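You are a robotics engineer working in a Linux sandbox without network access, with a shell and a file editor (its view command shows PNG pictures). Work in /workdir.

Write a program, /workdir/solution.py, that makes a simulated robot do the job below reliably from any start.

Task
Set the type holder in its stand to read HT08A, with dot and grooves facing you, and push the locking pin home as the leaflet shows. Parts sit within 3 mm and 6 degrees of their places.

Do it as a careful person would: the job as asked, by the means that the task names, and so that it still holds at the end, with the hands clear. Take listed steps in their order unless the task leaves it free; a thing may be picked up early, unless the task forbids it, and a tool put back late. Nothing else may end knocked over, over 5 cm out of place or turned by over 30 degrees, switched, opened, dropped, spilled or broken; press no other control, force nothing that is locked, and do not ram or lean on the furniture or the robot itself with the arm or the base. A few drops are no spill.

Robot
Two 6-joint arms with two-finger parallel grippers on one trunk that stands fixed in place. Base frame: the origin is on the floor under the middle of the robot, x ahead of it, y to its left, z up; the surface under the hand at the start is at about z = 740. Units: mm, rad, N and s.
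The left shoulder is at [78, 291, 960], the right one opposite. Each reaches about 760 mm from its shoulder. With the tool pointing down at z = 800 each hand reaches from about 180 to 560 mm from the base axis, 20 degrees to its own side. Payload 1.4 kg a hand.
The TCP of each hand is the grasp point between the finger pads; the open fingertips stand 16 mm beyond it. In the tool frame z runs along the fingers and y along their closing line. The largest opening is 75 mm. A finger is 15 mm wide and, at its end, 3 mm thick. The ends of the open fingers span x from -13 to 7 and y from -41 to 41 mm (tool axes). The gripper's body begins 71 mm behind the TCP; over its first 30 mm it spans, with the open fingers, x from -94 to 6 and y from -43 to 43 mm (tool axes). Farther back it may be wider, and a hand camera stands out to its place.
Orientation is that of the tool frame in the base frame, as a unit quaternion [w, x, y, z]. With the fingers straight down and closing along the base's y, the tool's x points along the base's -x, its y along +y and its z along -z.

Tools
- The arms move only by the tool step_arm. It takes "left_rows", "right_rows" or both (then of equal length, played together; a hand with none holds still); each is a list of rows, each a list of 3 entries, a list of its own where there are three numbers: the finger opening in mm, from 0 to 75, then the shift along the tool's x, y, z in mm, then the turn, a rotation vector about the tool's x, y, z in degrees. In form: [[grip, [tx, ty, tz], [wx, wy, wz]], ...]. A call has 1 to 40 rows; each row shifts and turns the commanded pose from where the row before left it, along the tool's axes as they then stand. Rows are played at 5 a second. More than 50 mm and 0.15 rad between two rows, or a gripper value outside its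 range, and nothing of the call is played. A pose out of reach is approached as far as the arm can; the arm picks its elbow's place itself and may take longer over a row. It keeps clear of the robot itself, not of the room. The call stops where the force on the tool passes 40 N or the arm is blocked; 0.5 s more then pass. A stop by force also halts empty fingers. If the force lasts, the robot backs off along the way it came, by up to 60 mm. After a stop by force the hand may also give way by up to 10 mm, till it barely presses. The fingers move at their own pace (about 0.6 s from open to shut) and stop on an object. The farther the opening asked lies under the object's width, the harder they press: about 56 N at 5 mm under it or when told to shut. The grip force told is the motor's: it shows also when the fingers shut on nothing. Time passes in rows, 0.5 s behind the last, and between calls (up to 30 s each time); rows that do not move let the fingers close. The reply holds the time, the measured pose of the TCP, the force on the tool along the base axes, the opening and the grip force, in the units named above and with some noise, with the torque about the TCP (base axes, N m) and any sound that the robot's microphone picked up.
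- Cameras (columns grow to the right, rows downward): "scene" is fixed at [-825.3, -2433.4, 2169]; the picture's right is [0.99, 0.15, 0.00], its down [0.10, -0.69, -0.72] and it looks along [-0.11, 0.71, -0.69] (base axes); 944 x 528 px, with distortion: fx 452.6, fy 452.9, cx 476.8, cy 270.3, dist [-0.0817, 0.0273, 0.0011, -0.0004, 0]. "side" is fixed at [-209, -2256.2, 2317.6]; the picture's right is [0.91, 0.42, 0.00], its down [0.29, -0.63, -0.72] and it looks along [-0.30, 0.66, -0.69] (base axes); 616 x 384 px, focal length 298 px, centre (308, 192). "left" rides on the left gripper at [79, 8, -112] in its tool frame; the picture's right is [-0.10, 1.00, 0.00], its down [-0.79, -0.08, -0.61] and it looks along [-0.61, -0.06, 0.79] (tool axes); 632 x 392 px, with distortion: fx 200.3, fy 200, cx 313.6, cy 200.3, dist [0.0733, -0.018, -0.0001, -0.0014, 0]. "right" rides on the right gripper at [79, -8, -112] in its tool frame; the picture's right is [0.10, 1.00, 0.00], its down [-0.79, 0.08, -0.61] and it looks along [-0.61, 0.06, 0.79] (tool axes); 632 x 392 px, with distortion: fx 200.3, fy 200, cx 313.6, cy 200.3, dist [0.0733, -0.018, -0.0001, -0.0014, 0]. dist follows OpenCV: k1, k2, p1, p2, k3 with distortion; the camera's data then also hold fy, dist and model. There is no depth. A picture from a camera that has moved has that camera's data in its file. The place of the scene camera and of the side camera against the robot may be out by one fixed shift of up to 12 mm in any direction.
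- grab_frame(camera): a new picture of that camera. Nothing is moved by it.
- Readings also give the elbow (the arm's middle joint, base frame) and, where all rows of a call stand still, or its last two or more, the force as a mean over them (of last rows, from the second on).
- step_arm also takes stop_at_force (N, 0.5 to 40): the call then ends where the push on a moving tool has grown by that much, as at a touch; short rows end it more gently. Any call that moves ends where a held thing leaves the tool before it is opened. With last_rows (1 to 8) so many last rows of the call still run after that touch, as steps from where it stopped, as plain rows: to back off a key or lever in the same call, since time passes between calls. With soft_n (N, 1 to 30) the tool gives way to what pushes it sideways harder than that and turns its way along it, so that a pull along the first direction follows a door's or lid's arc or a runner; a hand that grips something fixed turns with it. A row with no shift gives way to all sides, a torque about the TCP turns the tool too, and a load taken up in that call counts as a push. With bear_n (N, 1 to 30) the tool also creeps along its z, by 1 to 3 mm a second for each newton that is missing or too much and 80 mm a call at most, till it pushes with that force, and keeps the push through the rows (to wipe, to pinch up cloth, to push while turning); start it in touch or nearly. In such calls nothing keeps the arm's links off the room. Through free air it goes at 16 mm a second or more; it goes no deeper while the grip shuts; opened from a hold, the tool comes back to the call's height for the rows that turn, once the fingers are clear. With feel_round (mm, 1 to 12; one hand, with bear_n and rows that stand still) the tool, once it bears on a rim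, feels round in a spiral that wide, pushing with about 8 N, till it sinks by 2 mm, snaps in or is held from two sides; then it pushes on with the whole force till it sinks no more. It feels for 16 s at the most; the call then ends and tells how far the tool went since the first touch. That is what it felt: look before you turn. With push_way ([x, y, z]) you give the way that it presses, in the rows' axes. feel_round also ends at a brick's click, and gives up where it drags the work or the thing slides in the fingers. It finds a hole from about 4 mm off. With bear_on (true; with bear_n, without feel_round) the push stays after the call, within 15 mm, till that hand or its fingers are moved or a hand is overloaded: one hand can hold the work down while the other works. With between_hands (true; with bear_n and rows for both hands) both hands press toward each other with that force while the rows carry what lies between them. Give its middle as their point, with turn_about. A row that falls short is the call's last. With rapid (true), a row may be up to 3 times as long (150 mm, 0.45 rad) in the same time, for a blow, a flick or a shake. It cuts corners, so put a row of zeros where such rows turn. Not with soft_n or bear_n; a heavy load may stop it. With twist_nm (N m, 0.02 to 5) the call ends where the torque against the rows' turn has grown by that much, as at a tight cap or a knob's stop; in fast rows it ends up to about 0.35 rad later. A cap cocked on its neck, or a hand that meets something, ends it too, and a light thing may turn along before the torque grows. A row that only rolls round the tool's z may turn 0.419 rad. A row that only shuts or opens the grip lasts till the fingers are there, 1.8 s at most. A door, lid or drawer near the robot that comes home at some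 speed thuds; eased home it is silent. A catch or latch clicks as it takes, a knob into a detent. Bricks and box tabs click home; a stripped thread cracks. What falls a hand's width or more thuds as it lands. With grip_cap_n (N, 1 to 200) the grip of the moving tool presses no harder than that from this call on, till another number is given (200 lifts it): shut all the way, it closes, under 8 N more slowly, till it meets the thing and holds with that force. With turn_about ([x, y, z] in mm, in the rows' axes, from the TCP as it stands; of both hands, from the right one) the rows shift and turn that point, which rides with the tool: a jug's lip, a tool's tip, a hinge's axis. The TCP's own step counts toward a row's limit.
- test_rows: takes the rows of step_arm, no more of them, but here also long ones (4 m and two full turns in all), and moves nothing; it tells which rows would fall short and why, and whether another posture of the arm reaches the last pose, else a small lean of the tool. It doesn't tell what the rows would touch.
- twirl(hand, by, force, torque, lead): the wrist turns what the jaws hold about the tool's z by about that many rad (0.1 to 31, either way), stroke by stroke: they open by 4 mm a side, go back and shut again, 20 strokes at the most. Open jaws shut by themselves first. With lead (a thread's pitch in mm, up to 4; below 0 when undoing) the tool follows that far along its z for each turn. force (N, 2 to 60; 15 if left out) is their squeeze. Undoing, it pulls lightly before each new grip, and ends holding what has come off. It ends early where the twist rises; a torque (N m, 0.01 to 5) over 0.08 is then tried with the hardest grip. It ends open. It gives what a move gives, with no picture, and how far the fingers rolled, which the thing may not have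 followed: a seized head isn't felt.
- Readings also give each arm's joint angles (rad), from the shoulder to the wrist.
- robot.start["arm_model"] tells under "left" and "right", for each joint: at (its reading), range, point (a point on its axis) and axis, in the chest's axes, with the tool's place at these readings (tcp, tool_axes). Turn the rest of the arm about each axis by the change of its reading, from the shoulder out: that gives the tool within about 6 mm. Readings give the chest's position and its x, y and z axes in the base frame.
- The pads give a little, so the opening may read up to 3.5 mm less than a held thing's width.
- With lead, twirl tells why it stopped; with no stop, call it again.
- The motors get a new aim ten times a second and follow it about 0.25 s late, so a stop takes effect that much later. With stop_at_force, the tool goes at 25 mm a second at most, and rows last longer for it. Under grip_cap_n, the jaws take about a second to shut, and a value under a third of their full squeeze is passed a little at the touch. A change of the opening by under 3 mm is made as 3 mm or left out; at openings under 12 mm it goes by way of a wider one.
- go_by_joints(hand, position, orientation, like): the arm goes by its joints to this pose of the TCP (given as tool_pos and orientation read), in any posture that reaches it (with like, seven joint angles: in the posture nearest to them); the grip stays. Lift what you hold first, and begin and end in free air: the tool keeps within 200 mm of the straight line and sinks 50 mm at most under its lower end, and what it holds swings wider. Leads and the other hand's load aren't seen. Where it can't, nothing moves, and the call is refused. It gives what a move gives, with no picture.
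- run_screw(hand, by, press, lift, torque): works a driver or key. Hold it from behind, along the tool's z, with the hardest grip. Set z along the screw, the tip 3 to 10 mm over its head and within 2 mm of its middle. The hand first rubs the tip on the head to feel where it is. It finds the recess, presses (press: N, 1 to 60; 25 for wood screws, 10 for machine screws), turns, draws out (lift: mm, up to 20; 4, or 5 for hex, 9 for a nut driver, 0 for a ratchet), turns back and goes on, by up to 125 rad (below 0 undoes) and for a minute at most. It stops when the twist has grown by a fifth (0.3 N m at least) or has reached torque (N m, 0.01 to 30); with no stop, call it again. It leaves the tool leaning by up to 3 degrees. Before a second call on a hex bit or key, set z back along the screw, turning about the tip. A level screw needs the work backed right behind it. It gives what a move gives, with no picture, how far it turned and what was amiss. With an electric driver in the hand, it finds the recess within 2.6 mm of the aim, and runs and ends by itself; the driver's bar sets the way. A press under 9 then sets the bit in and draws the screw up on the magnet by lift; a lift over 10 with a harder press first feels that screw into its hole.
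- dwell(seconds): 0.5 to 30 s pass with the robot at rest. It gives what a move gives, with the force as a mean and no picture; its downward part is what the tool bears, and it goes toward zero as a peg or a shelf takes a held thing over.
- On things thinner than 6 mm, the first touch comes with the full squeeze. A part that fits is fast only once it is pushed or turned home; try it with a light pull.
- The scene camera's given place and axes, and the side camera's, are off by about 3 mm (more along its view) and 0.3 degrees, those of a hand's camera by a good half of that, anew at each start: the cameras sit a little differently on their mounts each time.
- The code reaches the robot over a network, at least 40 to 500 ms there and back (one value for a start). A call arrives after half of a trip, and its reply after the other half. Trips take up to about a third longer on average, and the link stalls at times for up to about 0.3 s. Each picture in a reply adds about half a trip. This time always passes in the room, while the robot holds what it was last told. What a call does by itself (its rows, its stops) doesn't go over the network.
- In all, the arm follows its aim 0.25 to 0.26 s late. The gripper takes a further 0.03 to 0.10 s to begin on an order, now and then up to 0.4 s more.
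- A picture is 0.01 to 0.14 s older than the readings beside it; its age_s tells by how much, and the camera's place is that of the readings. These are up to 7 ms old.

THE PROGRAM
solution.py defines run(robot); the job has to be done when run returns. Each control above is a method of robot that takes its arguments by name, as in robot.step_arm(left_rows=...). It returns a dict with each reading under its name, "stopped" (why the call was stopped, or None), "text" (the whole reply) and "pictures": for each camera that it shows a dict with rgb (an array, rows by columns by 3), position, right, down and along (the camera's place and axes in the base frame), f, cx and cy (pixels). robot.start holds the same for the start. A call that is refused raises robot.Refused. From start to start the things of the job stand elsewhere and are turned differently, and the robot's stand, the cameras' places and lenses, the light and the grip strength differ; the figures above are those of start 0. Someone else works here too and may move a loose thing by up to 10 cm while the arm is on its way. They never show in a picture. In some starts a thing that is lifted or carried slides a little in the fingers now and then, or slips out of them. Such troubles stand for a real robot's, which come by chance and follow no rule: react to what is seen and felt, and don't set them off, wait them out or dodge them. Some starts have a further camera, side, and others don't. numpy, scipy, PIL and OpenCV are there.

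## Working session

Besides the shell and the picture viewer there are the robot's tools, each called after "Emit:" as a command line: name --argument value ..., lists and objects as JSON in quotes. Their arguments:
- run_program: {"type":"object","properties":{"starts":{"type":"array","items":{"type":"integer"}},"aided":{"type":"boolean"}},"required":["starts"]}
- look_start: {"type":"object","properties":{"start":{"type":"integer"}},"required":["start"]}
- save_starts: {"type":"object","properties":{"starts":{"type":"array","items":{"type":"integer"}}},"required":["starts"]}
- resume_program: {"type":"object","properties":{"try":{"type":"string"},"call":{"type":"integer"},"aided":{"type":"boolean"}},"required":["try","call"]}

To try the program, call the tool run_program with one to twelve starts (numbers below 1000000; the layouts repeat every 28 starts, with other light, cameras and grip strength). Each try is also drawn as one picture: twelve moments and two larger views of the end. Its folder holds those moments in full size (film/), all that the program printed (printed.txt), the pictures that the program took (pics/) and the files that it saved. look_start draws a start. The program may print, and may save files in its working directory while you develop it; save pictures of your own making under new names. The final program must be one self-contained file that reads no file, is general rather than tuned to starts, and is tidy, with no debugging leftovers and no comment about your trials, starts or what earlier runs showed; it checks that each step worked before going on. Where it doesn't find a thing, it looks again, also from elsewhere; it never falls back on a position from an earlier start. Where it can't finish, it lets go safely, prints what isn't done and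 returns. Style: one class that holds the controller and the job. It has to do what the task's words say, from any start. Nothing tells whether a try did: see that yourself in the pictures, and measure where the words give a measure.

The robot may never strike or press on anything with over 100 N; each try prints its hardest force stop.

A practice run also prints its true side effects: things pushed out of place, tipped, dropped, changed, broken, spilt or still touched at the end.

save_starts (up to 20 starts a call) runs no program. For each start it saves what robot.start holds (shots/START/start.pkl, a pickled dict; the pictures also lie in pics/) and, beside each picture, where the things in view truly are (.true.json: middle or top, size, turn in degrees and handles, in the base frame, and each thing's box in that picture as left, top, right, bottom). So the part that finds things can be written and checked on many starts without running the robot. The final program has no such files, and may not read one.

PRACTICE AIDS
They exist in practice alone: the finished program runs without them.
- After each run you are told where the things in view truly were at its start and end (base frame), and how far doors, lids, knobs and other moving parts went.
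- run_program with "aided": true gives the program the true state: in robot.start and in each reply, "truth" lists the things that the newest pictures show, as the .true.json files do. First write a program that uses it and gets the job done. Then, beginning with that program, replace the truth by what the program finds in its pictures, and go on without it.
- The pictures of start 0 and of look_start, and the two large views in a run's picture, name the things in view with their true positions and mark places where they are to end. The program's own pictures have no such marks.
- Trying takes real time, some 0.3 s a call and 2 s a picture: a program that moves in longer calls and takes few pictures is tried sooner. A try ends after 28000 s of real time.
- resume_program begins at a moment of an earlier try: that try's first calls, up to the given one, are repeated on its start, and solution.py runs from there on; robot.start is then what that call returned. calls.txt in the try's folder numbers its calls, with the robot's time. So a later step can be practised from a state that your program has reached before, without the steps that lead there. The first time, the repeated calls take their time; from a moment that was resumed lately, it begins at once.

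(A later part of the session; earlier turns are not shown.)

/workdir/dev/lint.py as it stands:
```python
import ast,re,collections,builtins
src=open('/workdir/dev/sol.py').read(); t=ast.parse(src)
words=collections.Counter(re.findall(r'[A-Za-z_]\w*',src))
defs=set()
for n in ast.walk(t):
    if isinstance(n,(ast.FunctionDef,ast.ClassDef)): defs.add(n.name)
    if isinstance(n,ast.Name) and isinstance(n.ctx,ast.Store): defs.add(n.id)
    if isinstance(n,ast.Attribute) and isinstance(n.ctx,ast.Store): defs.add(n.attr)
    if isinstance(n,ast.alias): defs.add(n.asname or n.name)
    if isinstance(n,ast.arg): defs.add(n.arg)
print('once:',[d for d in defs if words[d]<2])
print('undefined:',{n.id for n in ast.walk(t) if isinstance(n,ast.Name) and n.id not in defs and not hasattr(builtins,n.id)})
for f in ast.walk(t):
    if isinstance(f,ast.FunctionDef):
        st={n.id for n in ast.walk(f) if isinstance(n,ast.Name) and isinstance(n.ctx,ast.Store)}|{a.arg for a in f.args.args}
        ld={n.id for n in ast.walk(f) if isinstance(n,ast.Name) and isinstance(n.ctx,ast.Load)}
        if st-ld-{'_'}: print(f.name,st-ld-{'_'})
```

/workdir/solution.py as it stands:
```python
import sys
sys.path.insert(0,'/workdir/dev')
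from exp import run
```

Emit:
run_program --starts '[74,75,76,77]'

```text
start 74: the program ran to its end; ended at 838 s after 420 calls; force stops 0; side effects: none; picture: runs/110_start74/film.png
truly, at the start (base frame, mm): type holder middle [568.0, 415.0, 773.0], turned -80.0 degrees; figure eight type middle [495.0, 105.0, 769.0], turned 41.0 degrees; letter a type middle [381.0, -96.0, 761.0], turned 94.0 degrees; letter h type middle [330.0, 77.0, 761.0], turned -150.0 degrees; figure zero type middle [489.0, 386.0, 761.0], turned -121.0 degrees; letter t type middle [487.0, 2.0, 761.0], turned -77.0 degrees; locking pin middle [442.0, 74.0, 745.0], turned -179.0 degrees; letter v type middle [317.0, 269.0, 767.0], turned -90.0 degrees; pin rest middle [350.0, 5.0, 752.0], turned -90.0 degrees; medium collet middle [315.0, -165.0, 760.0], turned -90.0 degrees; letter m type middle [363.0, 223.0, 767.0], turned -90.0 degrees; chuck body middle [405.0, -168.0, 779.0], turned -90.0 degrees; letter x type middle [317.0, 177.0, 767.0], turned -90.0 degrees; type block middle [340.0, 200.0, 748.0], turned -90.0 degrees; small collet middle [315.0, -230.0, 760.0], turned -90.0 degrees; holder block middle [500.0, 300.0, 759.0], turned -90.0 degrees
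truly, at the end (base frame, mm): type holder middle [470.0, 151.0, 784.0], turned -90.0 degrees; figure eight type middle [470.0, 134.0, 818.0], turned -91.0 degrees; letter a type middle [470.0, 117.0, 818.0], turned -90.0 degrees; letter h type middle [470.0, 185.0, 818.0], turned -91.0 degrees; figure zero type middle [470.0, 151.0, 818.0], turned -90.0 degrees; letter t type middle [470.0, 168.0, 818.0], turned -91.0 degrees; locking pin middle [462.0, 140.0, 805.0], turned -91.0 degrees; letter v type middle [317.0, 269.0, 767.0], turned -90.0 degrees; knurled nut middle [320.0, -375.0, 752.0], turned -90.0 degrees; large collet middle [315.0, -295.0, 760.0], turned -90.0 degrees; letter m type middle [363.0, 223.0, 767.0], turned -90.0 degrees; small collet middle [315.0, -230.0, 760.0], turned -90.0 degrees; letter x type middle [317.0, 177.0, 767.0], turned -90.0 degrees; type block middle [340.0, 200.0, 748.0], turned -90.0 degrees; chuck body middle [405.0, -168.0, 779.0], turned -90.0 degrees; medium collet middle [315.0, -165.0, 760.0], turned -90.0 degrees

start 75: the program ran to its end; ended at 893 s after 467 calls; force stops 0; side effects: none; picture: runs/110_start75/film.png
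truly, at the start (base frame, mm): type holder middle [559.0, 94.0, 773.0], turned 90.0 degrees; figure eight type middle [441.0, 209.0, 761.0], turned 161.0 degrees; letter a type middle [312.0, -107.0, 761.0], turned -40.0 degrees; letter h type middle [502.0, 84.0, 769.0], turned 38.0 degrees; figure zero type middle [468.0, -12.0, 761.0], turned 141.0 degrees; letter t type middle [408.0, 160.0, 761.0], turned 10.0 degrees; locking pin middle [420.0, -84.0, 745.0], turned 81.0 degrees; medium collet middle [315.0, -215.0, 760.0], turned -90.0 degrees; chuck body middle [405.0, -218.0, 779.0], turned -90.0 degrees; small collet middle [315.0, -280.0, 760.0], turned -90.0 degrees; letter x type middle [317.0, 127.0, 767.0], turned -90.0 degrees; letter v type middle [317.0, 219.0, 767.0], turned -90.0 degrees; chuck body middle [475.0, -218.0, 779.0], turned -90.0 degrees; letter m type middle [363.0, 173.0, 767.0], turned -90.0 degrees; pin rest middle [380.0, -15.0, 752.0], turned -88.0 degrees; type block middle [340.0, 150.0, 748.0], turned -90.0 degrees
truly, at the end (base frame, mm): type holder middle [470.0, 101.0, 784.0], turned -90.0 degrees; figure eight type middle [470.0, 84.0, 818.0], turned -90.0 degrees; letter a type middle [470.0, 67.0, 818.0], turned -90.0 degrees; letter h type middle [470.0, 135.0, 818.0], turned -90.0 degrees; figure zero type middle [470.0, 100.0, 818.0], turned -90.0 degrees; letter t type middle [470.0, 118.0, 818.0], turned -90.0 degrees; locking pin middle [462.0, 89.0, 805.0], turned -91.0 degrees; large collet middle [315.0, -345.0, 760.0], turned -90.0 degrees; knurled nut middle [320.0, -425.0, 752.0], turned -90.0 degrees; small collet middle [315.0, -280.0, 760.0], turned -90.0 degrees; letter v type middle [317.0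, 219.0, 767.0], turned -90.0 degrees; medium collet middle [315.0, -215.0, 760.0], turned -90.0 degrees; chuck body middle [405.0, -218.0, 779.0], turned -90.0 degrees; letter m type middle [363.0, 173.0, 767.0], turned -90.0 degrees; chuck body middle [475.0, -218.0, 779.0], turned -90.0 degrees; letter x type middle [317.0, 127.0, 767.0], turned -90.0 degrees

start 76: the program ran to its end; ended at 904 s after 481 calls; force stops 0; side effects: none; picture: runs/110_start76/film.png
truly, at the start (base frame, mm): type holder middle [402.0, 147.0, 761.0], turned -91.0 degrees; figure eight type middle [400.0, 49.0, 761.0], turned -100.0 degrees; letter a type middle [523.0, 4.0, 761.0], turned -174.0 degrees; letter h type middle [547.0, 182.0, 761.0], turned 1.0 degrees; figure zero type middle [504.0, 67.0, 769.0], turned 16.0 degrees; letter t type middle [474.0, -74.0, 761.0], turned 179.0 degrees; locking pin middle [367.0, -59.0, 745.0], turned -87.0 degrees; letter x type middle [316.0, 127.0, 767.0], turned -90.0 degrees; letter m type middle [337.0, 174.0, 763.0], turned -91.0 degrees; letter v type middle [316.0, 219.0, 767.0], turned -90.0 degrees; type block middle [339.0, 150.0, 748.0], turned -90.0 degrees; medium collet middle [315.0, -215.0, 760.0], turned -90.0 degrees; chuck body middle [405.0, -218.0, 779.0], turned -90.0 degrees; pin rest middle [321.0, -53.0, 752.0], turned -115.0 degrees; small collet middle [315.0, -280.0, 760.0], turned -90.0 degrees; chuck body middle [475.0, -218.0, 779.0], turned -90.0 degrees
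truly, at the end (base frame, mm): type holder middle [470.0, 100.0, 784.0], turned -91.0 degrees; figure eight type middle [470.0, 84.0, 818.0], turned -91.0 degrees; letter a type middle [470.0, 67.0, 818.0], turned -91.0 degrees; letter h type middle [471.0, 134.0, 818.0], turned -91.0 degrees; figure zero type middle [470.0, 101.0, 818.0], turned -91.0 degrees; letter t type middle [471.0, 118.0, 818.0], turned -91.0 degrees; locking pin middle [463.0, 89.0, 805.0], turned -91.0 degrees; large collet middle [315.0, -345.0, 760.0], turned -90.0 degrees; knurled nut middle [320.0, -425.0, 752.0], turned -90.0 degrees; small collet middle [315.0, -280.0, 760.0], turned -90.0 degrees; letter m type middle [336.0, 173.0, 763.0], turned -93.0 degrees; medium collet middle [315.0, -215.0, 760.0], turned -90.0 degrees; chuck body middle [405.0, -218.0, 779.0], turned -90.0 degrees; letter x type middle [315.0, 127.0, 767.0], turned -90.0 degrees; type block middle [338.0, 150.0, 748.0], turned -90.0 degrees; holder block middle [500.0, 250.0, 759.0], turned -90.0 degrees

start 77: the program ran to its end; ended at 803 s after 410 calls; force stops 0; side effects: none; picture: runs/110_start77/film.png
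truly, at the start (base frame, mm): type holder middle [469.0, 91.0, 773.0], turned -108.0 degrees; figure eight type middle [244.0, -30.0, 761.0], turned 129.0 degrees; letter a type middle [401.0, 105.0, 769.0], turned -122.0 degrees; letter h type middle [188.0, 67.0, 761.0], turned 175.0 degrees; figure zero type middle [317.0, 291.0, 761.0], turned 89.0 degrees; letter t type middle [476.0, 294.0, 761.0], turned -64.0 degrees; locking pin middle [198.0, 152.0, 745.0], turned 106.0 degrees; letter x type middle [267.0, 77.0, 767.0], turned -90.0 degrees; pin rest middle [300.0, -95.0, 752.0], turned -90.0 degrees; letter m type middle [313.0, 123.0, 767.0], turned -90.0 degrees; type block middle [290.0, 100.0, 748.0], turned -90.0 degrees; letter v type middle [267.0, 169.0, 767.0], turned -90.0 degrees; holder block middle [450.0, 200.0, 759.0], turned -90.0 degrees; medium collet middle [265.0, -265.0, 760.0], turned -90.0 degrees; chuck body middle [355.0, -268.0, 779.0], turned -90.0 degrees; chuck body middle [425.0, -268.0, 779.0], turned -90.0 degrees
truly, at the end (base frame, mm): type holder middle [420.0, 51.0, 784.0], turned -90.0 degrees; figure eight type middle [420.0, 33.0, 818.0], turned -90.0 degrees; letter a type middle [420.0, 16.0, 818.0], turned -90.0 degrees; letter h type middle [420.0, 85.0, 818.0], turned -90.0 degrees; figure zero type middle [420.0, 50.0, 818.0], turned -90.0 degrees; letter t type middle [420.0, 68.0, 818.0], turned -90.0 degrees; locking pin middle [413.0, 39.0, 805.0], turned -90.0 degrees; large collet middle [265.0, -395.0, 760.0], turned -90.0 degrees; small collet middle [265.0, -330.0, 760.0], turned -90.0 degrees; chuck body middle [355.0, -268.0, 779.0], turned -90.0 degrees; medium collet middle [265.0,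 -265.0, 760.0], turned -90.0 degrees; chuck body middle [425.0, -268.0, 779.0], turned -90.0 degrees; knurled nut middle [270.0, -475.0, 752.0], turned -90.0 degrees; chuck block middle [425.0, -268.0, 755.0], turned -90.0 degrees; chuck body middle [495.0, -268.0, 779.0], turned -90.0 degrees; holder block middle [450.0, 200.0, 759.0], turned -90.0 degrees
```

```bash
cd /workdir && ./E 74 75 76 77; for s in 74 75 76 77; do ./L $s 'bore' | cut -c1-120; done
```

```text
74: 1 The holder reads HT08A and is locked.; 0 exc
75: 1 The holder reads HT08A and is locked.; 0 exc
76: 1 The holder reads HT08A and is locked.;1 the holder is not in the grip;1 the left arm stopped short: the held thing left the tool; the commande;1 the pin is not in the grip;1 the right arm stopped short: the held thing left the tool; the command; 0 exc
77: 1 The holder reads HT08A and is locked.; 0 exc
runs/110_start74
[402 t801]   bore True calls 21 [-0.4 -0.6 -19.3]
runs/110_start75
[444 t843]   bore True calls 10 [-0.1 0.6 -16.9]
runs/110_start76
[463 t869]   bore True calls 8 [-0.8 0.0 -19.8]
runs/110_start77
[393 t768]   bore True calls 14 [-3.0 0.8 -19.6]
```

Emit:
run_program --starts '[78,79,80,81]'

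```text
start 78: the program ran to its end; ended at 732 s after 372 calls; force stops 0; side effects: none; picture: runs/111_start78/film.png
truly, at the start (base frame, mm): type holder middle [620.0, -70.0, 773.0], turned 158.0 degrees; figure eight type middle [351.0, 26.0, 761.0], turned -129.0 degrees; letter a type middle [534.0, 254.0, 761.0], turned 73.0 degrees; letter h type middle [522.0, 191.0, 761.0], turned 168.0 degrees; figure zero type middle [370.0, 234.0, 761.0], turned 74.0 degrees; letter t type middle [337.0, -76.0, 761.0], turned -41.0 degrees; locking pin middle [426.0, -77.0, 745.0], turned -96.0 degrees; letter v type middle [417.0, 169.0, 767.0], turned -90.0 degrees; large collet middle [415.0, -395.0, 760.0], turned -90.0 degrees; knurled nut middle [420.0, -475.0, 752.0], turned -90.0 degrees; small collet middle [415.0, -330.0, 760.0], turned -90.0 degrees; letter m type middle [463.0, 123.0, 767.0], turned -90.0 degrees; letter x type middle [417.0, 77.0, 767.0], turned -90.0 degrees; type block middle [440.0, 100.0, 748.0], turned -90.0 degrees; medium collet middle [415.0, -265.0, 760.0], turned -90.0 degrees; chuck body middle [505.0, -268.0, 779.0], turned -90.0 degrees
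truly, at the end (base frame, mm): type holder middle [570.0, 51.0, 784.0], turned -90.0 degrees; figure eight type middle [569.0, 33.0, 818.0], turned -90.0 degrees; letter a type middle [570.0, 16.0, 818.0], turned -89.0 degrees; letter h type middle [570.0, 84.0, 818.0], turned -90.0 degrees; figure zero type middle [570.0, 51.0, 818.0], turned -90.0 degrees; letter t type middle [570.0, 68.0, 818.0], turned -90.0 degrees; locking pin middle [562.0, 39.0, 805.0], turned -90.0 degrees; large collet middle [415.0, -395.0, 760.0], turned -90.0 degrees; small collet middle [415.0, -330.0, 760.0], turned -90.0 degrees; medium collet middle [415.0, -265.0, 760.0], turned -90.0 degrees; knurled nut middle [420.0, -475.0, 752.0], turned -90.0 degrees; chuck body middle [505.0, -268.0, 779.0], turned -90.0 degrees; letter v type middle [417.0, 169.0, 767.0], turned -90.0 degrees; chuck body middle [575.0, -268.0, 779.0], turned -90.0 degrees; letter m type middle [463.0, 123.0, 767.0], turned -90.0 degrees; chuck block middle [575.0, -268.0, 755.0], turned -90.0 degrees

start 79: the program ran to its end; ended at 853 s after 460 calls; force stops 0; side effects: none; picture: runs/111_start79/film.png
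truly, at the start (base frame, mm): type holder middle [598.0, 356.0, 773.0], turned 170.0 degrees; figure eight type middle [463.0, 122.0, 761.0], turned 172.0 degrees; letter a type middle [312.0, 71.0, 761.0], turned 23.0 degrees; letter h type middle [615.0, 90.0, 761.0], turned -10.0 degrees; figure zero type middle [298.0, 179.0, 761.0], turned 77.0 degrees; letter t type middle [414.0, 263.0, 761.0], turned -168.0 degrees; locking pin middle [543.0, -118.0, 745.0], turned 38.0 degrees; letter v type middle [367.0, 219.0, 767.0], turned -90.0 degrees; letter m type middle [413.0, 173.0, 767.0], turned -90.0 degrees; letter x type middle [367.0, 127.0, 767.0], turned -90.0 degrees; type block middle [390.0, 150.0, 748.0], turned -90.0 degrees; medium collet middle [365.0, -215.0, 760.0], turned -90.0 degrees; chuck body middle [455.0, -218.0, 779.0], turned -90.0 degrees; holder block middle [550.0, 250.0, 759.0], turned -90.0 degrees; pin rest middle [488.0, -51.0, 752.0], turned -92.0 degrees; small collet middle [365.0, -280.0, 760.0], turned -90.0 degrees
truly, at the end (base frame, mm): type holder middle [520.0, 101.0, 784.0], turned -89.0 degrees; figure eight type middle [520.0, 84.0, 818.0], turned -90.0 degrees; letter a type middle [521.0, 66.0, 818.0], turned -90.0 degrees; letter h type middle [519.0, 135.0, 818.0], turned -89.0 degrees; figure zero type middle [520.0, 101.0, 818.0], turned -90.0 degrees; letter t type middle [520.0, 118.0, 818.0], turned -90.0 degrees; locking pin middle [513.0, 89.0, 805.0], turned -89.0 degrees; large collet middle [365.0, -345.0, 760.0], turned -90.0 degrees; knurled nut middle [370.0, -425.0, 752.0], turned -90.0 degrees; small collet middle [365.0, -280.0, 760.0], turned -90.0 degrees; medium collet middle [365.0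, -215.0, 760.0], turned -90.0 degrees; letter m type middle [413.0, 173.0, 767.0], turned -90.0 degrees; chuck body middle [455.0, -218.0, 779.0], turned -90.0 degrees; letter x type middle [367.0, 127.0, 767.0], turned -90.0 degrees; type block middle [390.0, 150.0, 748.0], turned -90.0 degrees; chuck body middle [525.0, -218.0, 779.0], turned -90.0 degrees

start 80: the program ran to its end; ended at 710 s after 371 calls; force stops 0; side effects: none; picture: runs/111_start80/film.png
truly, at the start (base frame, mm): type holder middle [514.0, -94.0, 773.0], turned 146.0 degrees; figure eight type middle [268.0, -2.0, 761.0], turned -42.0 degrees; letter a type middle [551.0, 8.0, 761.0], turned 168.0 degrees; letter h type middle [346.0, 215.0, 761.0], turned -5.0 degrees; figure zero type middle [264.0, 41.0, 761.0], turned -124.0 degrees; letter t type middle [420.0, 153.0, 761.0], turned -73.0 degrees; locking pin middle [307.0, -90.0, 745.0], turned -177.0 degrees; letter x type middle [317.0, 77.0, 767.0], turned -90.0 degrees; letter v type middle [317.0, 169.0, 767.0], turned -90.0 degrees; letter m type middle [363.0, 123.0, 767.0], turned -90.0 degrees; type block middle [340.0, 100.0, 748.0], turned -90.0 degrees; medium collet middle [315.0, -265.0, 760.0], turned -90.0 degrees; pin rest middle [383.0, -92.0, 752.0], turned -102.0 degrees; chuck body middle [405.0, -268.0, 779.0], turned -90.0 degrees; small collet middle [315.0, -330.0, 760.0], turned -90.0 degrees; chuck body middle [475.0, -268.0, 779.0], turned -90.0 degrees
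truly, at the end (base frame, mm): type holder middle [470.0, 51.0, 784.0], turned -90.0 degrees; figure eight type middle [470.0, 34.0, 818.0], turned -91.0 degrees; letter a type middle [470.0, 17.0, 818.0], turned -90.0 degrees; letter h type middle [470.0, 85.0, 818.0], turned -91.0 degrees; figure zero type middle [470.0, 51.0, 818.0], turned -91.0 degrees; letter t type middle [470.0, 68.0, 818.0], turned -91.0 degrees; locking pin middle [463.0, 40.0, 805.0], turned -90.0 degrees; large collet middle [315.0, -395.0, 760.0], turned -90.0 degrees; small collet middle [315.0, -330.0, 760.0], turned -90.0 degrees; medium collet middle [315.0, -265.0, 760.0], turned -90.0 degrees; chuck body middle [405.0, -268.0, 779.0], turned -90.0 degrees; knurled nut middle [320.0, -475.0, 752.0], turned -90.0 degrees; letter v type middle [317.0, 169.0, 767.0], turned -90.0 degrees; chuck body middle [475.0, -268.0, 779.0], turned -90.0 degrees; chuck block middle [475.0, -268.0, 755.0], turned -90.0 degrees; letter m type middle [363.0, 123.0, 767.0], turned -90.0 degrees

start 81: the program ran to its end; ended at 1209 s after 584 calls; force stops 0; side effects: none; picture: runs/111_start81/film.png
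truly, at the start (base frame, mm): type holder middle [547.0, 189.0, 769.0], turned 179.0 degrees; figure eight type middle [359.0, 352.0, 761.0], turned -166.0 degrees; letter a type middle [311.0, 264.0, 761.0], turned 17.0 degrees; letter h type middle [359.0, 306.0, 761.0], turned -90.0 degrees; figure zero type middle [295.0, 95.0, 761.0], turned -153.0 degrees; letter t type middle [486.0, 82.0, 769.0], turned 25.0 degrees; locking pin middle [544.0, -36.0, 745.0], turned -154.0 degrees; letter v type middle [367.0, 219.0, 767.0], turned -90.0 degrees; letter m type middle [413.0, 173.0, 767.0], turned -90.0 degrees; letter x type middle [367.0, 127.0, 767.0], turned -90.0 degrees; pin rest middle [400.0, -45.0, 752.0], turned -90.0 degrees; type block middle [390.0, 150.0, 748.0], turned -90.0 degrees; medium collet middle [365.0, -215.0, 760.0], turned -90.0 degrees; chuck body middle [455.0, -218.0, 779.0], turned -90.0 degrees; holder block middle [550.0, 252.0, 759.0], turned -90.0 degrees; small collet middle [365.0, -280.0, 760.0], turned -90.0 degrees
truly, at the end (base frame, mm): type holder middle [520.0, 101.0, 784.0], turned -90.0 degrees; figure eight type middle [520.0, 84.0, 818.0], turned -90.0 degrees; letter a type middle [520.0, 67.0, 818.0], turned -90.0 degrees; letter h type middle [520.0, 135.0, 818.0], turned -90.0 degrees; figure zero type middle [520.0, 101.0, 818.0], turned -91.0 degrees; letter t type middle [520.0, 117.0, 818.0], turned -90.0 degrees; locking pin middle [513.0, 90.0, 805.0], turned -90.0 degrees; large collet middle [365.0, -345.0, 760.0], turned -90.0 degrees; knurled nut middle [370.0, -425.0, 752.0], turned -90.0 degrees; small collet middle [365.0, -280.0, 760.0], turned -90.0 degrees; letter v type middle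 [367.0, 219.0, 767.0], turned -90.0 degrees; medium collet middle [365.0, -215.0, 760.0], turned -90.0 degrees; chuck body middle [455.0, -218.0, 779.0], turned -90.0 degrees; letter m type middle [413.0, 173.0, 767.0], turned -90.0 degrees; letter x type middle [367.0, 127.0, 767.0], turned -90.0 degrees; type block middle [390.0, 150.0, 748.0], turned -90.0 degrees
```

```bash
cd /workdir && ./E 78 79 80 81; for s in 78 79 80 81; do ./L $s 'bore' | cut -c1-120; done
```

```text
78: 1 The holder reads HT08A and is locked.; 0 exc
79: 1 The holder reads HT08A and is locked.; 0 exc
80: 1 The holder reads HT08A and is locked.; 0 exc
81: 1 The holder reads HT08A and is locked.;1 the holder is not where it was;2 the left arm stopped short: the held thing left the tool; the commande;1 the type 0 is not in the grip;1 the type T is not in the grip; 0 exc
runs/111_start78
[351 t694]   bore True calls 9 [-1.7 0.5 -19.2]
runs/111_start79
[443 t822]   bore True calls 17 [-0.7 2.9 -16.3]
runs/111_start80
[353 t675]   bore True calls 12 [-1.4 0.4 -16.5]
runs/111_start81
[566 t1171]   bore True calls 14 [-1.2 0.2 -15.6]
```

```bash
cd /workdir && python3 dev/lint.py; awk 'length>120' src/*.py; cat dev/todo.py; wc -l src/*.py; ls; cat dev/build.py
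```

```text
once: ['UNSEEN', 'run']
undefined: {'trouble', 'mishap'}
j.work()
   206 src/a_geom.py
   203 src/b_cam.py
   129 src/c_hand.py
   291 src/d_shape.py
   299 src/e_room.py
   163 src/f_read.py
   160 src/g_hold.py
   359 src/m_ctrl.py
   168 src/n_find.py
   140 src/p_plan.py
   454 src/q_job.py
  2572 total
E
L
S
dev
mont.py
pics
runs
shots
solution.py
src
start0
summ.py
import glob,sys
src=''.join(open(f).read() for f in sorted(glob.glob('/workdir/src/[a-z]_*.py')))
open('/workdir/dev/sol.py','w').write(src)
if 'final' in sys.argv: open('/workdir/solution.py','w').write(src)
```

```bash
cd /workdir && python3 dev/build.py final && sed -n 1,560p solution.py
```

```text
"""Sets the type holder in its stand to read HT08A and locks it with the pin."""
from contextlib import contextmanager, suppress
from functools import lru_cache
from itertools import combinations, product

import cv2
import numpy as np
from scipy import ndimage, sparse
from scipy.linalg import hadamard
from scipy.spatial import ConvexHull, cKDTree
from scipy.spatial.transform import Rotation

TABLE = 740.0
SHOULDER_Z = 960.0
HANDS = ("left", "right")
EX, EY, EZ = np.eye(3)


class Record:
    """Named values that belong together."""

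    def __init__(self, **values):
        vars(self).update(values)


# ---------------------------------------------------------------- frames

def unit(v):
    v = np.asarray(v, float)
    return v / (np.linalg.norm(v, axis=-1, keepdims=True) + 1e-12)


def norm(v):
    return np.linalg.norm(v, axis=-1)


def shift(x=0.0, y=0.0, z=0.0):
    x, y, z = np.broadcast_arrays(x, y, z)
    M = np.zeros(x.shape + (4, 4)) + np.eye(4)
    M[..., 0, 3], M[..., 1, 3], M[..., 2, 3] = x, y, z
    return M


def spin(axis, angle):
    """Turn(s) by angle (rad) about coordinate axis 0, 1 or 2."""
    angle = np.asarray(angle, float)
    i, j = (axis + 1) % 3, (axis + 2) % 3
    M = np.zeros(angle.shape + (4, 4)) + np.eye(4)
    M[..., i, i] = M[..., j, j] = np.cos(angle)
    M[..., j, i] = np.sin(angle)
    M[..., i, j] = -np.sin(angle)
    return M


def rx(degrees):
    return spin(0, np.radians(degrees))


def ry(degrees):
    return spin(1, np.radians(degrees))


def rz(degrees):
    return spin(2, np.radians(degrees))


def frame(R, p=(0, 0, 0)):
    M = np.eye(4)
    M[:3, :3], M[:3, 3] = R, p
    return M


def axes_frame(axes, p):
    u, _, v = np.linalg.svd(np.array(axes, float).T)
    return frame(u @ v, p)


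def rotation(vector):
    return cv2.Rodrigues(np.array(vector, float).reshape(3, 1))[0]


def rotation_vector(R):
    return Rotation.from_matrix(R[..., :3, :3]).as_rotvec()


def angle_between(A, B):
    """Degrees of turn between frames."""
    trace = np.sum(A[..., :3, :3] * B[..., :3, :3], axis=(-1, -2))
    return np.degrees(np.arccos(np.clip((trace - 1) / 2, -1, 1)))


def inv(M):
    return np.linalg.inv(M)


def apply(M, P):
    return np.asarray(P, float) @ np.swapaxes(M[..., :3, :3], -1, -2) + (
        M[:3, 3] if M.ndim == 2 else M[..., None, :3, 3])


def twisted(M, x):
    """M shifted by x[:3] and turned about its own origin by x[3:], both in base axes."""
    return frame(rotation(x[3:6]) @ M[:3, :3], M[:3, 3] + x[:3])


def twist_between(A, B):
    return np.r_[B[:3, 3] - A[:3, 3], rotation_vector(B[:3, :3] @ A[:3, :3].T)]


def between(A, B, count):
    """So many frames evenly on the way from A to B, the last being B."""
    return [twisted(A, twist_between(A, B) * i / count) for i in range(1, count + 1)]


def leaning(x, y, z, yaw=0, forward=0, sideways=0):
    """Tool pose(s) with the fingers down, leaning forward and sideways, then turned."""
    return shift(x, y, z) @ rz(yaw) @ ry(-np.asarray(forward)) @ rx(sideways) @ ry(180)


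def lattice(*ranges):
    return np.stack(np.meshgrid(*ranges, indexing="ij"), axis=-1).reshape(-1, len(ranges))


def skew(w):
    return np.cross(np.eye(3), w[..., None, :])


# ---------------------------------------------------------------- the arms

JOINT_AXES = (2, 1, 1, 1, 0, 2)


def arm_geometry(model):
    """Link offsets and joint ranges of an arm; every joint is zero with the arm straight up."""
    used = [0, 1, 3, 4, 5, 6]
    point = np.array(model["point"])[used] + SHOULDER_Z * EZ
    axis = unit(np.array(model["axis"])[used])
    tool = axes_frame(model["tool_axes"], np.array(model["tcp"]) + SHOULDER_Z * EZ)
    wrist = point[4] + axis[4] * ((point[5] - point[4]) @ axis[4])
    lengths = norm(np.diff(np.vstack([point[1:4], wrist]), axis=0))
    links = [np.r_[point[0, :2], point[1, 2]], norm((point[1] - point[0])[:2]) * EX,
             *(lengths[:, None] * EZ), 0 * EZ, -apply(inv(tool), wrist)]
    arm = Record(links=np.array(links), limits=np.tile([-9.0, 9.0], (6, 1)))
    q = solve_joints(arm, tool)[0]
    sign = np.sign(np.sum(joint_axes(link_frames(arm, q)) * axis, axis=1))
    play = np.array(model["range"])[used] - np.array(model["at"])[used, None]
    arm.limits = np.sort(q[:, None] + sign[:, None] * play, axis=1)
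    arm.ends = arm.limits + [0.015, -0.015]  # of what the motors can be told
    arm.limits[2, 0] = 0.25  # a straight elbow can't be steered
    return arm


def link_frames(arm, q):
    """The frames of the six joints and of the tool."""
    M, frames = np.eye(4), []
    for i, axis in enumerate(JOINT_AXES):
        M = M @ shift(*arm.links[i]) @ spin(axis, q[..., i])
        frames.append(M)
    return np.stack(frames + [M @ shift(*arm.links[6])], axis=-3)


def tool_pose(arm, q):
    return link_frames(arm, q)[..., 6, :, :]


def joint_axes(frames):
    return np.stack([frames[..., i, :3, a] for i, a in enumerate(JOINT_AXES)], axis=-2)


def jacobian(frames, point):
    axes = joint_axes(frames)
    return np.vstack([np.cross(axes, point - frames[:6, :3, 3]).T, axes.T])


def solve_joints(arm, M):
    """Joint angles for tool pose(s) M and their margin (rad) to the limits, < 0 out of reach."""
    wrist = M[..., :3, 3] - M[..., :3, :3] @ arm.links[6] - arm.links[0]
    turn = np.arctan2(wrist[..., 1], wrist[..., 0])
    R = spin(2, -turn) @ M
    pitch = np.arctan2(R[..., 0, 2], R[..., 2, 2]) % (2 * np.pi)
    upper, fore, hand = arm.links[2:5, 2]
    out = norm(wrist[..., :2]) - arm.links[1, 0] - hand * np.sin(pitch)
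    up = wrist[..., 2] - hand * np.cos(pitch)
    cosine = (out ** 2 + up ** 2 - upper ** 2 - fore ** 2) / (2 * upper * fore)
    elbow = np.arccos(np.clip(cosine, -1, 1))
    shoulder = np.arctan2(out, up) - np.arctan2(fore * np.sin(elbow), upper + fore * np.cos(elbow))
    q = np.stack([turn, shoulder, elbow, pitch - shoulder - elbow,
                  -np.arcsin(np.clip(R[..., 1, 2], -1, 1)),
                  np.arctan2(R[..., 1, 0], R[..., 1, 1])], axis=-1)
    margin = np.minimum(q - arm.limits[:, 0], arm.limits[:, 1] - q).min(axis=-1)
    return q, np.minimum(margin, 4 * (0.97 - cosine))


def gravity_load(frames):
    """Rough torque (N m) of the arm's weight on each joint."""
    p = frames[:, :3, 3]
    masses = [(1.5, (p[1] + p[2]) / 2, 2), (1.0, (p[2] + p[3]) / 2, 3), (0.4, p[3], 4),
              (0.4, p[4], 5), (0.9, apply(frames[6], [-30, 0, -95]), 6)]
    axes = joint_axes(frames)
    return sum(9.81e-3 * kg * np.sum(np.cross(at - p[:6], -EZ) * axes, axis=1) * (np.arange(6) < n)
               for kg, at, n in masses)


def read_pose(reply, hand):
    w, x, y, z = reply[hand + "_orientation"]
    return frame(Rotation.from_quat([x, y, z, w]).as_matrix(), reply[hand + "_tool_pos"])


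# ---------------------------------------------------------------- cameras

def camera_pose(picture):
    return axes_frame([picture["right"], picture["down"], picture["along"]], picture["position"])


def lens_of(picture):
    return Record(f=np.array([picture["f"], picture.get("fy", picture["f"])]),
                  centre=np.array([picture["cx"], picture["cy"]]),
                  dist=list(picture.get("dist", [0] * 5))[:4], size=picture["rgb"].shape[1::-1])


def distort(lens, x, y):
    k1, k2, p1, p2 = lens.dist
    r2 = x * x + y * y
    gain = 1 + r2 * (k1 + k2 * r2)
    return (x * gain + 2 * p1 * x * y + p2 * (r2 + 2 * x * x),
            y * gain + 2 * p2 * x * y + p1 * (r2 + 2 * y * y))


def to_pixels(lens, Q):
    """Pixels of points in the camera's frame; far outside the picture if it can't see them."""
    z = np.maximum(Q[..., 2], 1e-3)
    x, y = np.clip(Q[..., 0] / z, -9, 9), np.clip(Q[..., 1] / z, -9, 9)
    uv = np.stack(distort(lens, x, y), axis=-1) * lens.f.astype(x.dtype) + lens.centre.astype(x.dtype)
    uv[(z < 1) | (x * x + y * y > 3.6)] = -1000
    return uv.astype(np.float32)


def project(view, P):
    return to_pixels(view.lens, (P - view.pose[:3, 3]) @ view.pose[:3, :3])


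def sample(image, uv, how=cv2.INTER_LINEAR):
    """Picture values at any array of pixel places; 0 outside."""
    flat = np.asarray(uv, np.float32).reshape(-1, 2)
    padded = np.zeros((len(flat) // 512 * 512 + 512, 2), np.float32)
    padded[:len(flat)] = flat
    values = cv2.remap(image, padded.reshape(-1, 512, 2), None, how)
    return values.reshape((-1,) + image.shape[2:])[:len(flat)].reshape(uv.shape[:-1] + image.shape[2:])


def lookup(mask, uv):
    return sample(mask, uv, cv2.INTER_NEAREST)


def blur(image, sigma):
    return cv2.GaussianBlur(np.asarray(image, np.float32), (0, 0), sigma)


def erode(mask, size):
    return cv2.erode(mask.astype(np.uint8), np.ones((size, size), np.uint8))


def dilate(mask, size):
    return cv2.dilate(mask.astype(np.uint8), np.ones((size, size), np.uint8))


def peak_offset(before, peak, after):
    return 0.5 * (before - after) / (before - 2 * peak + after - 1e-9)


# ---------------------------------------------------------------- self-calibration
# An arm's errors, six numbers each: joint offsets, camera mount, sag under load, backlash and the place of its base.

USUAL_ERRORS = np.radians([0] * 12 + [0, 0.04, 0.02, 0.5, 0.5, 0.5] + [-0.06] * 6 + [0] * 6)
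ERROR_SPREAD = np.r_[np.radians([2.0] * 6),
                     [1.2] * 3, np.radians([0.2] * 3),
                     np.radians([0.01, 0.04, 0.05, 0.3, 0.3, 0.3]),
                     np.radians([0.05] * 6),
                     [3.0] * 3, np.radians([0.3, 1.2, 0.01])]
JOINT_SCATTER = np.radians([0.04, 0.04, 0.04, 0.08, 0.08, 0.08])
PATCH = 16  # cells from the middle of a patch of table to its rim


def joint_error(arm, load, lag):
    return arm.errors[:6] + arm.errors[12:18] * load + arm.errors[18:24] * lag


def base_error(arm):
    base = shift(*arm.links[0])
    return twisted(base, arm.errors[24:]) @ inv(base)


def true_mount(arm):
    return arm.mount @ frame(rotation(arm.errors[9:12]), arm.errors[6:9])


def place_view(arm, view):
    """Puts the view where the arm's errors say; gives the derivatives by them and by the joints."""
    frames = base_error(arm) @ link_frames(arm, view.q + joint_error(arm, view.load, view.lag) + view.scatter)
    view.pose = frames[6] @ true_mount(arm)
    by_joint = jacobian(frames, view.pose[:3, 3])
    by_mount = np.kron(np.eye(2), view.pose[:3, :3])
    by_base = np.eye(6)
    by_base[:3, 3:] = -skew(view.pose[:3, 3] - arm.links[0])
    return np.hstack([by_joint, by_mount, by_joint * view.load, by_joint * view.lag, by_base]), by_joint


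@lru_cache(maxsize=1)
def ground_grid(cell):
    x, y = np.meshgrid(np.arange(120, 750, cell), np.arange(-330, 470, cell), indexing="ij")
    return np.stack([x, y, np.full_like(x, TABLE)], axis=-1).astype(np.float32)


def table_grain(view, cell):
    """The mottle of the table's top as a view shows it, on a grid, and the share of each patch that shows."""
    ground, eye = ground_grid(cell), view.pose[:3, 3]
    uv = project(view, ground)
    mask = (lookup(view.table, uv) * (norm(ground - eye) < 2.2 * (eye[2] - TABLE))).astype(np.float32)
    shade = sample(view.shade, uv) * mask
    fine, coarse = (blur(shade, s) / (blur(mask, s) + 1e-4) for s in (0.8, 4))
    return Record(cell=cell, mottle=np.clip(fine - coarse, -0.04, 0.04) * mask, mask=mask,
                  cover=cv2.blur(mask, (2 * PATCH + 1,) * 2))


def table_map(views, cell=1.5):
    """The grain of the whole table."""
    mottle, count = 0, 0
    for view in views:
        grain = table_grain(view, cell)
        mottle, count = mottle + grain.mottle, count + grain.mask
    return Record(cell=cell, mottle=mottle / np.maximum(count, 1),
                  cover=cv2.blur(np.minimum(count, 1), (2 * PATCH + 1,) * 2))


def match_grains(first, second, reach, step):
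    """Where patches of the first grain lie in it and in the second."""
    ground, rim, pairs = ground_grid(first.cell), PATCH + reach, []
    spots = rim + step * np.argwhere(first.cover[rim:-rim:step, rim:-rim:step] > 0.8)
    for a, b in spots[second.cover[spots[:, 0], spots[:, 1]] > 0.6]:
        score = cv2.matchTemplate(second.mottle[a - rim:a + rim + 1, b - rim:b + rim + 1],
                                  first.mottle[a - PATCH:a + PATCH + 1, b - PATCH:b + PATCH + 1], cv2.TM_CCORR_NORMED)
        _, best, _, (v, u) = cv2.minMaxLoc(score)
        if best > 0.65 and 0 < u < 2 * reach and 0 < v < 2 * reach:
            off = [u + peak_offset(*score[u - 1:u + 2, v]) - reach, v + peak_offset(*score[u, v - 1:v + 2]) - reach, 0]
            pairs.append([ground[a, b], ground[a, b] + first.cell * np.array(off)])
    return np.swapaxes(np.reshape(pairs, (-1, 2, 3)), 0, 1)


def match_table(views, reach, cell, step):
    """Rows (view, view, ray, ray) that meet on the same spot of the table's top."""
    grains, matches = [table_grain(view, cell) for view in views], []
    for i, j in combinations(range(len(views)), 2):
        seen = [apply(inv(views[k].pose), P) for k, P in zip((i, j), match_grains(grains[i], grains[j], reach, step))]
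        matches.append(np.c_[np.tile([i, j], (len(seen[0]), 1)), seen[0], seen[1]])
    return np.vstack(matches)


def landing(poses, ray):
    """Where rays of cameras at these poses meet the table, and the derivatives by the cameras' twists."""
    d = (poses[..., :3, :3] @ ray[..., None])[..., 0]
    way = d * ((TABLE - poses[..., 2, 3]) / d[:, 2])[:, None]
    along = np.eye(2, 3) - (d[:, :2] / d[:, 2:])[:, :, None] * EZ
    return (poses[..., :3, 3] + way)[:, :2], np.concatenate([along, -along @ skew(way)], axis=2)


def align(view, table):
    """Corrects a view's place by the map of the table's grain."""
    reckoned, x, prior = view.pose, np.zeros(6), spread(3, 0.7)
    for reach, step, sigma in ((10, 16, 3.0), (4, 12, 1.0)):
        seen, mapped = match_grains(table_grain(view, table.cell), table, reach, step)
        ray = apply(inv(view.pose), seen)
        for _ in range(6 if len(seen) > 3 else 0):
            at, J = landing(view.pose, ray)
            miss = at - mapped[:, :2]
            weight, J = np.repeat(1 / (sigma ** 2 + 2 * norm(miss) ** 2), 2), J.reshape(-1, 6)
            x -= np.linalg.solve(J.T @ (weight[:, None] * J) + prior, J.T @ (weight * miss.ravel()) + prior @ x)
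            view.pose = twisted(reckoned, x)


def adjust_errors(arms, views, matches, sigma):
    """Fits the arms' errors to the matches, which miss by about sigma (mm)."""
    n, count = len(matches), len(views)
    first, second = matches[:, 0].astype(int), matches[:, 1].astype(int)
    usual = np.r_[USUAL_ERRORS, USUAL_ERRORS, np.zeros(6 * count)]
    prior = 1 / np.r_[ERROR_SPREAD, ERROR_SPREAD, np.tile(JOINT_SCATTER, count)] ** 2
    columns = np.c_[first[:, None] * 6 + np.arange(6), second[:, None] * 6 + np.arange(6)]
    for _ in range(8):
        chain = np.zeros((6 * count, len(prior)))
        for i, view in enumerate(views):
            rows, k = slice(6 * i, 6 * i + 6), 30 * HANDS.index(view.hand)
            chain[rows, k:k + 30], chain[rows, 60 + 6 * i:66 + 6 * i] = place_view(arms[view.hand], view)
        poses = np.array([view.pose for view in views])
        (a, Ja), (b, Jb) = landing(poses[first], matches[:, 2:5]), landing(poses[second], matches[:, 5:8])
        height = (poses[first, 2, 3] + poses[second, 2, 3] - 2 * TABLE)[:, None]
        scale = 540 / height / sigma
        miss = (a - b) * scale
        J = np.concatenate([Ja, -Jb], axis=2) * scale[:, :, None]
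        J[:, :, [2, 8]] -= (miss / height)[:, :, None]
        J = sparse.csr_matrix((J.ravel(), (np.repeat(np.arange(2 * n), 12), np.repeat(columns, 2, 0).ravel())),
                              shape=(2 * n, 6 * count))
        weight = np.repeat(1 / (1 + norm(miss) ** 2), 2)
        x = np.concatenate([arms[hand].errors for hand in HANDS] + [view.scatter for view in views])
        H = chain.T @ (J.T @ sparse.diags(weight) @ J).toarray() @ chain + np.diag(prior)
        x -= np.linalg.solve(H, chain.T @ (J.T @ (weight * miss.ravel())) + prior * (x - usual))
        arms["left"].errors, arms["right"].errors = x[:30], x[30:60]
        for view, scatter in zip(views, x[60:].reshape(-1, 6)):
            view.scatter = scatter
    for view in views:
        place_view(arms[view.hand], view)


# ---------------------------------------------------------------- the hand's own shape

# A finger from tip to root: z, far edge in x, thickness (tool frame, mm).
FINGER = np.array([(15, -7, 3), (0, -20, 5.5), (-13, -33, 8), (-32, -56, 16), (-42, -87, 20),
                   (-53, -96, 25), (-70, -96, 25)])
FINGER_BACK = 7.0
HAND_BOXES = [((-95, -44, -101), (7, 44, -68)), ((-80, -36, -145), (-8, 36, -101)),
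              ((-8, -24, -135), (70, 24, -112)), ((64, -30, -146), (101, 30, -101)),
              ((-82, -40, -205), (-6, 40, -145))]
HAND_OUTLINE = np.array([((-96, -62, -205), (7, 62, -32)), ((-56, -54, -32), (7, 54, 15)),
                         ((7, -30, -146), (101, 30, -101))], float)
TRUNK = np.array([((-110, -490, 799), (150, 490, 860)), ((-110, -40, 860), (-20, 40, 1500)),
                  ((20, 240, 860), (135, 350, 1020)), ((20, -350, 860), (135, -240, 1020))], float)
# The robot's own guard keeps about these balls on the hand (centre, radius) out of the trunk's first box.
GUARD_BALLS = np.array([(-41, 0, -83, 82), (-29, 0, -38, 71), (67, 0, -125, 36)], float)


def spaced(a, b, gap):
    return np.linspace(a, b, max(2, int(np.ceil(np.max(np.abs(np.subtract(b, a))) / gap)) + 1))


def box_skin(low, high, gap):
    P = np.stack(np.meshgrid(*[spaced(a, b, gap) for a, b in zip(low, high)]), axis=-1).reshape(-1, 3)
    return P[np.any((P == low) | (P == high), axis=1)]


@lru_cache(maxsize=None)
def hand_pieces(opening, gap=10.0):
    """Points on the convex pieces of a hand."""
    pieces = []
    for side in (-1, 1):
        for a, b in zip(FINGER, FINGER[1:]):
            fine = gap * (0.6 if b[0] > -20 else 1.2)
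            pieces.append(np.array([(x, side * (opening / 2 + y), z)
                                    for z, edge, thick in spaced(a, b, 1.5 * fine)
                                    for x in spaced(edge, FINGER_BACK, fine) for y in (0, thick)]))
    return pieces + [box_skin(low, high, 1.6 * gap) for low, high in HAND_BOXES]


@lru_cache(maxsize=None)
def hand_points(opening):
    """Points on a hand and the room to allow round each."""
    P = np.unique(np.vstack(hand_pieces(opening, 9.0)[:4] + hand_pieces(opening, 9.0)[6:10]
                            + hand_pieces(opening, 14.0)[4:6] + hand_pieces(opening, 14.0)[10:]), axis=0)
    return P, np.interp(P[:, 2], (-70, -10, 5), (7, 2, 0))


def box_distance(P, boxes):
    """How far points lie outside the nearest of some boxes."""
    d = np.abs(P[..., None, :] - boxes.mean(axis=1)) - (boxes[:, 1] - boxes[:, 0]) / 2
    return (norm(np.maximum(d, 0)) + np.minimum(d.max(axis=-1), 0)).min(axis=-1)


def fill_hull(mask, uv):
    uv = uv[uv[:, 0] > -900]
    if len(uv) > 2:
        cv2.fillConvexPoly(mask, cv2.convexHull(np.round(uv).astype(np.int32)), 1)


def own_hand_mask(lens, mount, opening):
    mask = np.zeros(lens.size[::-1], np.uint8)
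    for piece in hand_pieces(opening, 7.0)[:-3]:
        fill_hull(mask, to_pixels(lens, apply(inv(mount), piece)))
    return dilate(mask, 5)


def arm_beads(frames):
    """Centres and radii of balls that cover an arm from the shoulder to the wrist."""
    p = frames[..., :3, 3]
    t = np.linspace(0, 1, 6)[:, None]
    beads = [p[..., i, None, :] * (1 - t) + p[..., i + 1, None, :] * t for i in (1, 2)]
    return np.concatenate(beads + [p[..., 4:5, :]], axis=-2), np.r_[[50.0] * 6, 62, 60, 55, 50, 45, 42, 45]


def other_arm_mask(view, frames, opening):
    mask = np.zeros(view.lens.size[::-1], np.uint8)
    for piece in hand_pieces(round(opening)):
        fill_hull(mask, project(view, apply(frames[6], piece)))
    ball = unit(box_skin((-1, -1, -1), (1, 1, 1), 0.5))
    for centre, radius in zip(*arm_beads(frames)):
        fill_hull(mask, project(view, centre + radius * ball))
    return dilate(mask, 5)


# ---------------------------------------------------------------- colours

def add_colours(view):
    logs = np.log(blur(view.rgb, 0.8) + 3)
    view.shade = logs.mean(axis=2)
    logs = blur(logs, 0.8)
    view.hue = logs[..., :2] - logs[..., 1:]


def table_pixels(view):
    x, y = np.meshgrid(np.arange(200, 620, 5), np.arange(-200, 380, 5))
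    uv = project(view, np.stack([x, y, 0 * x + TABLE], axis=-1).reshape(-1, 3))
    return uv[lookup(view.clear, uv) > 0]


def table_hue(views):
    """The commonest hue over the work area."""
    hues = np.vstack([sample(view.hue, table_pixels(view)) for view in views])
    hue = np.median(hues, axis=0)
    for _ in range(6):
        hue = hues[np.all(np.abs(hues - hue) < [0.04, 0.06], axis=1)].mean(axis=0)
    return hue


UNSEEN, BARE, WOOD, BLACK, BRASS, RED, OTHER, KNOWN = range(8)


def mark_table(view, hue):
    """Sorts the pixels by colour."""
    tint = view.hue - hue.astype(np.float32)
    warm, yellow = tint[..., 0], tint[..., 1]
    like = (np.abs(warm) < 0.06) & (np.abs(yellow) < 0.085) & (view.shade > np.log(40)) & (view.clear > 0)
    view.table = erode(dilate(erode(like, 5), 5), 5)
    view.bright = np.median(view.shade[view.table > 0]) if view.table.any() else np.log(120)
    view.grey = view.rgb.mean(axis=2, dtype=np.float32) / np.float32(np.exp(view.bright))
    light = view.shade - view.bright
    steep = norm(np.dstack(np.gradient(view.shade))) > 0.055
    gloss = (yellow < -0.1) & (warm - 0.4 * yellow > 0.045) & (warm < 0.08) & (light < 0)
    black = erode(dilate(view.clear * ((light < -0.95) | (erode(gloss, 2) > 0)), 5), 5)
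    view.kinds = (view.clear * np.select(
        [black > 0, warm > 0.75, (yellow > 0.45) & (yellow > 2 * warm + 0.15), (warm > 0.12) & (yellow > 0.1),
         dilate(erode(like & ~steep & (light > -0.6), 3), 3) > 0],
        [BLACK, RED, BRASS, WOOD, BARE], OTHER)).astype(np.uint8)


# ---------------------------------------------------------------- the parts' shapes
# Seen from the front, x runs to the right, y to the back and z up. An edge sample holds its
# point, its direction, the normals of its two faces and, if known, the way to its darker side.

TYPE_HALF = np.array([7.0, 7.0, 21.5])
HEAD_HALF = np.array([47.0, 13.5, 13.5])
SHANK_RADIUS, HOLDER_HEIGHT = 9.0, 67.0
SLOT_PITCH, SLOT_HALF, SLOT_DEPTH = 17.1, 7.3, 20.0
PIN_HOLE = np.array([47.0, -8.0, -10.7])
PIN_SHAFT, PIN_HEAD = 90.0, 18.0
PLATE, SEAT, RAILS = 7.6, 48.5, 53.0


def edge(a, b, first, second, dark=(0, 0, 0), gap=2.5):
    a, b = np.array(a, float), np.array(b, float)
    length = norm(b - a)
    count = max(1, round((length - 2) / gap))
    along = 1 + (np.arange(count) + 0.5) * (length - 2) / count
    return np.array([[a + unit(b - a) * t, unit(b - a), first, second, dark] for t in along])
```

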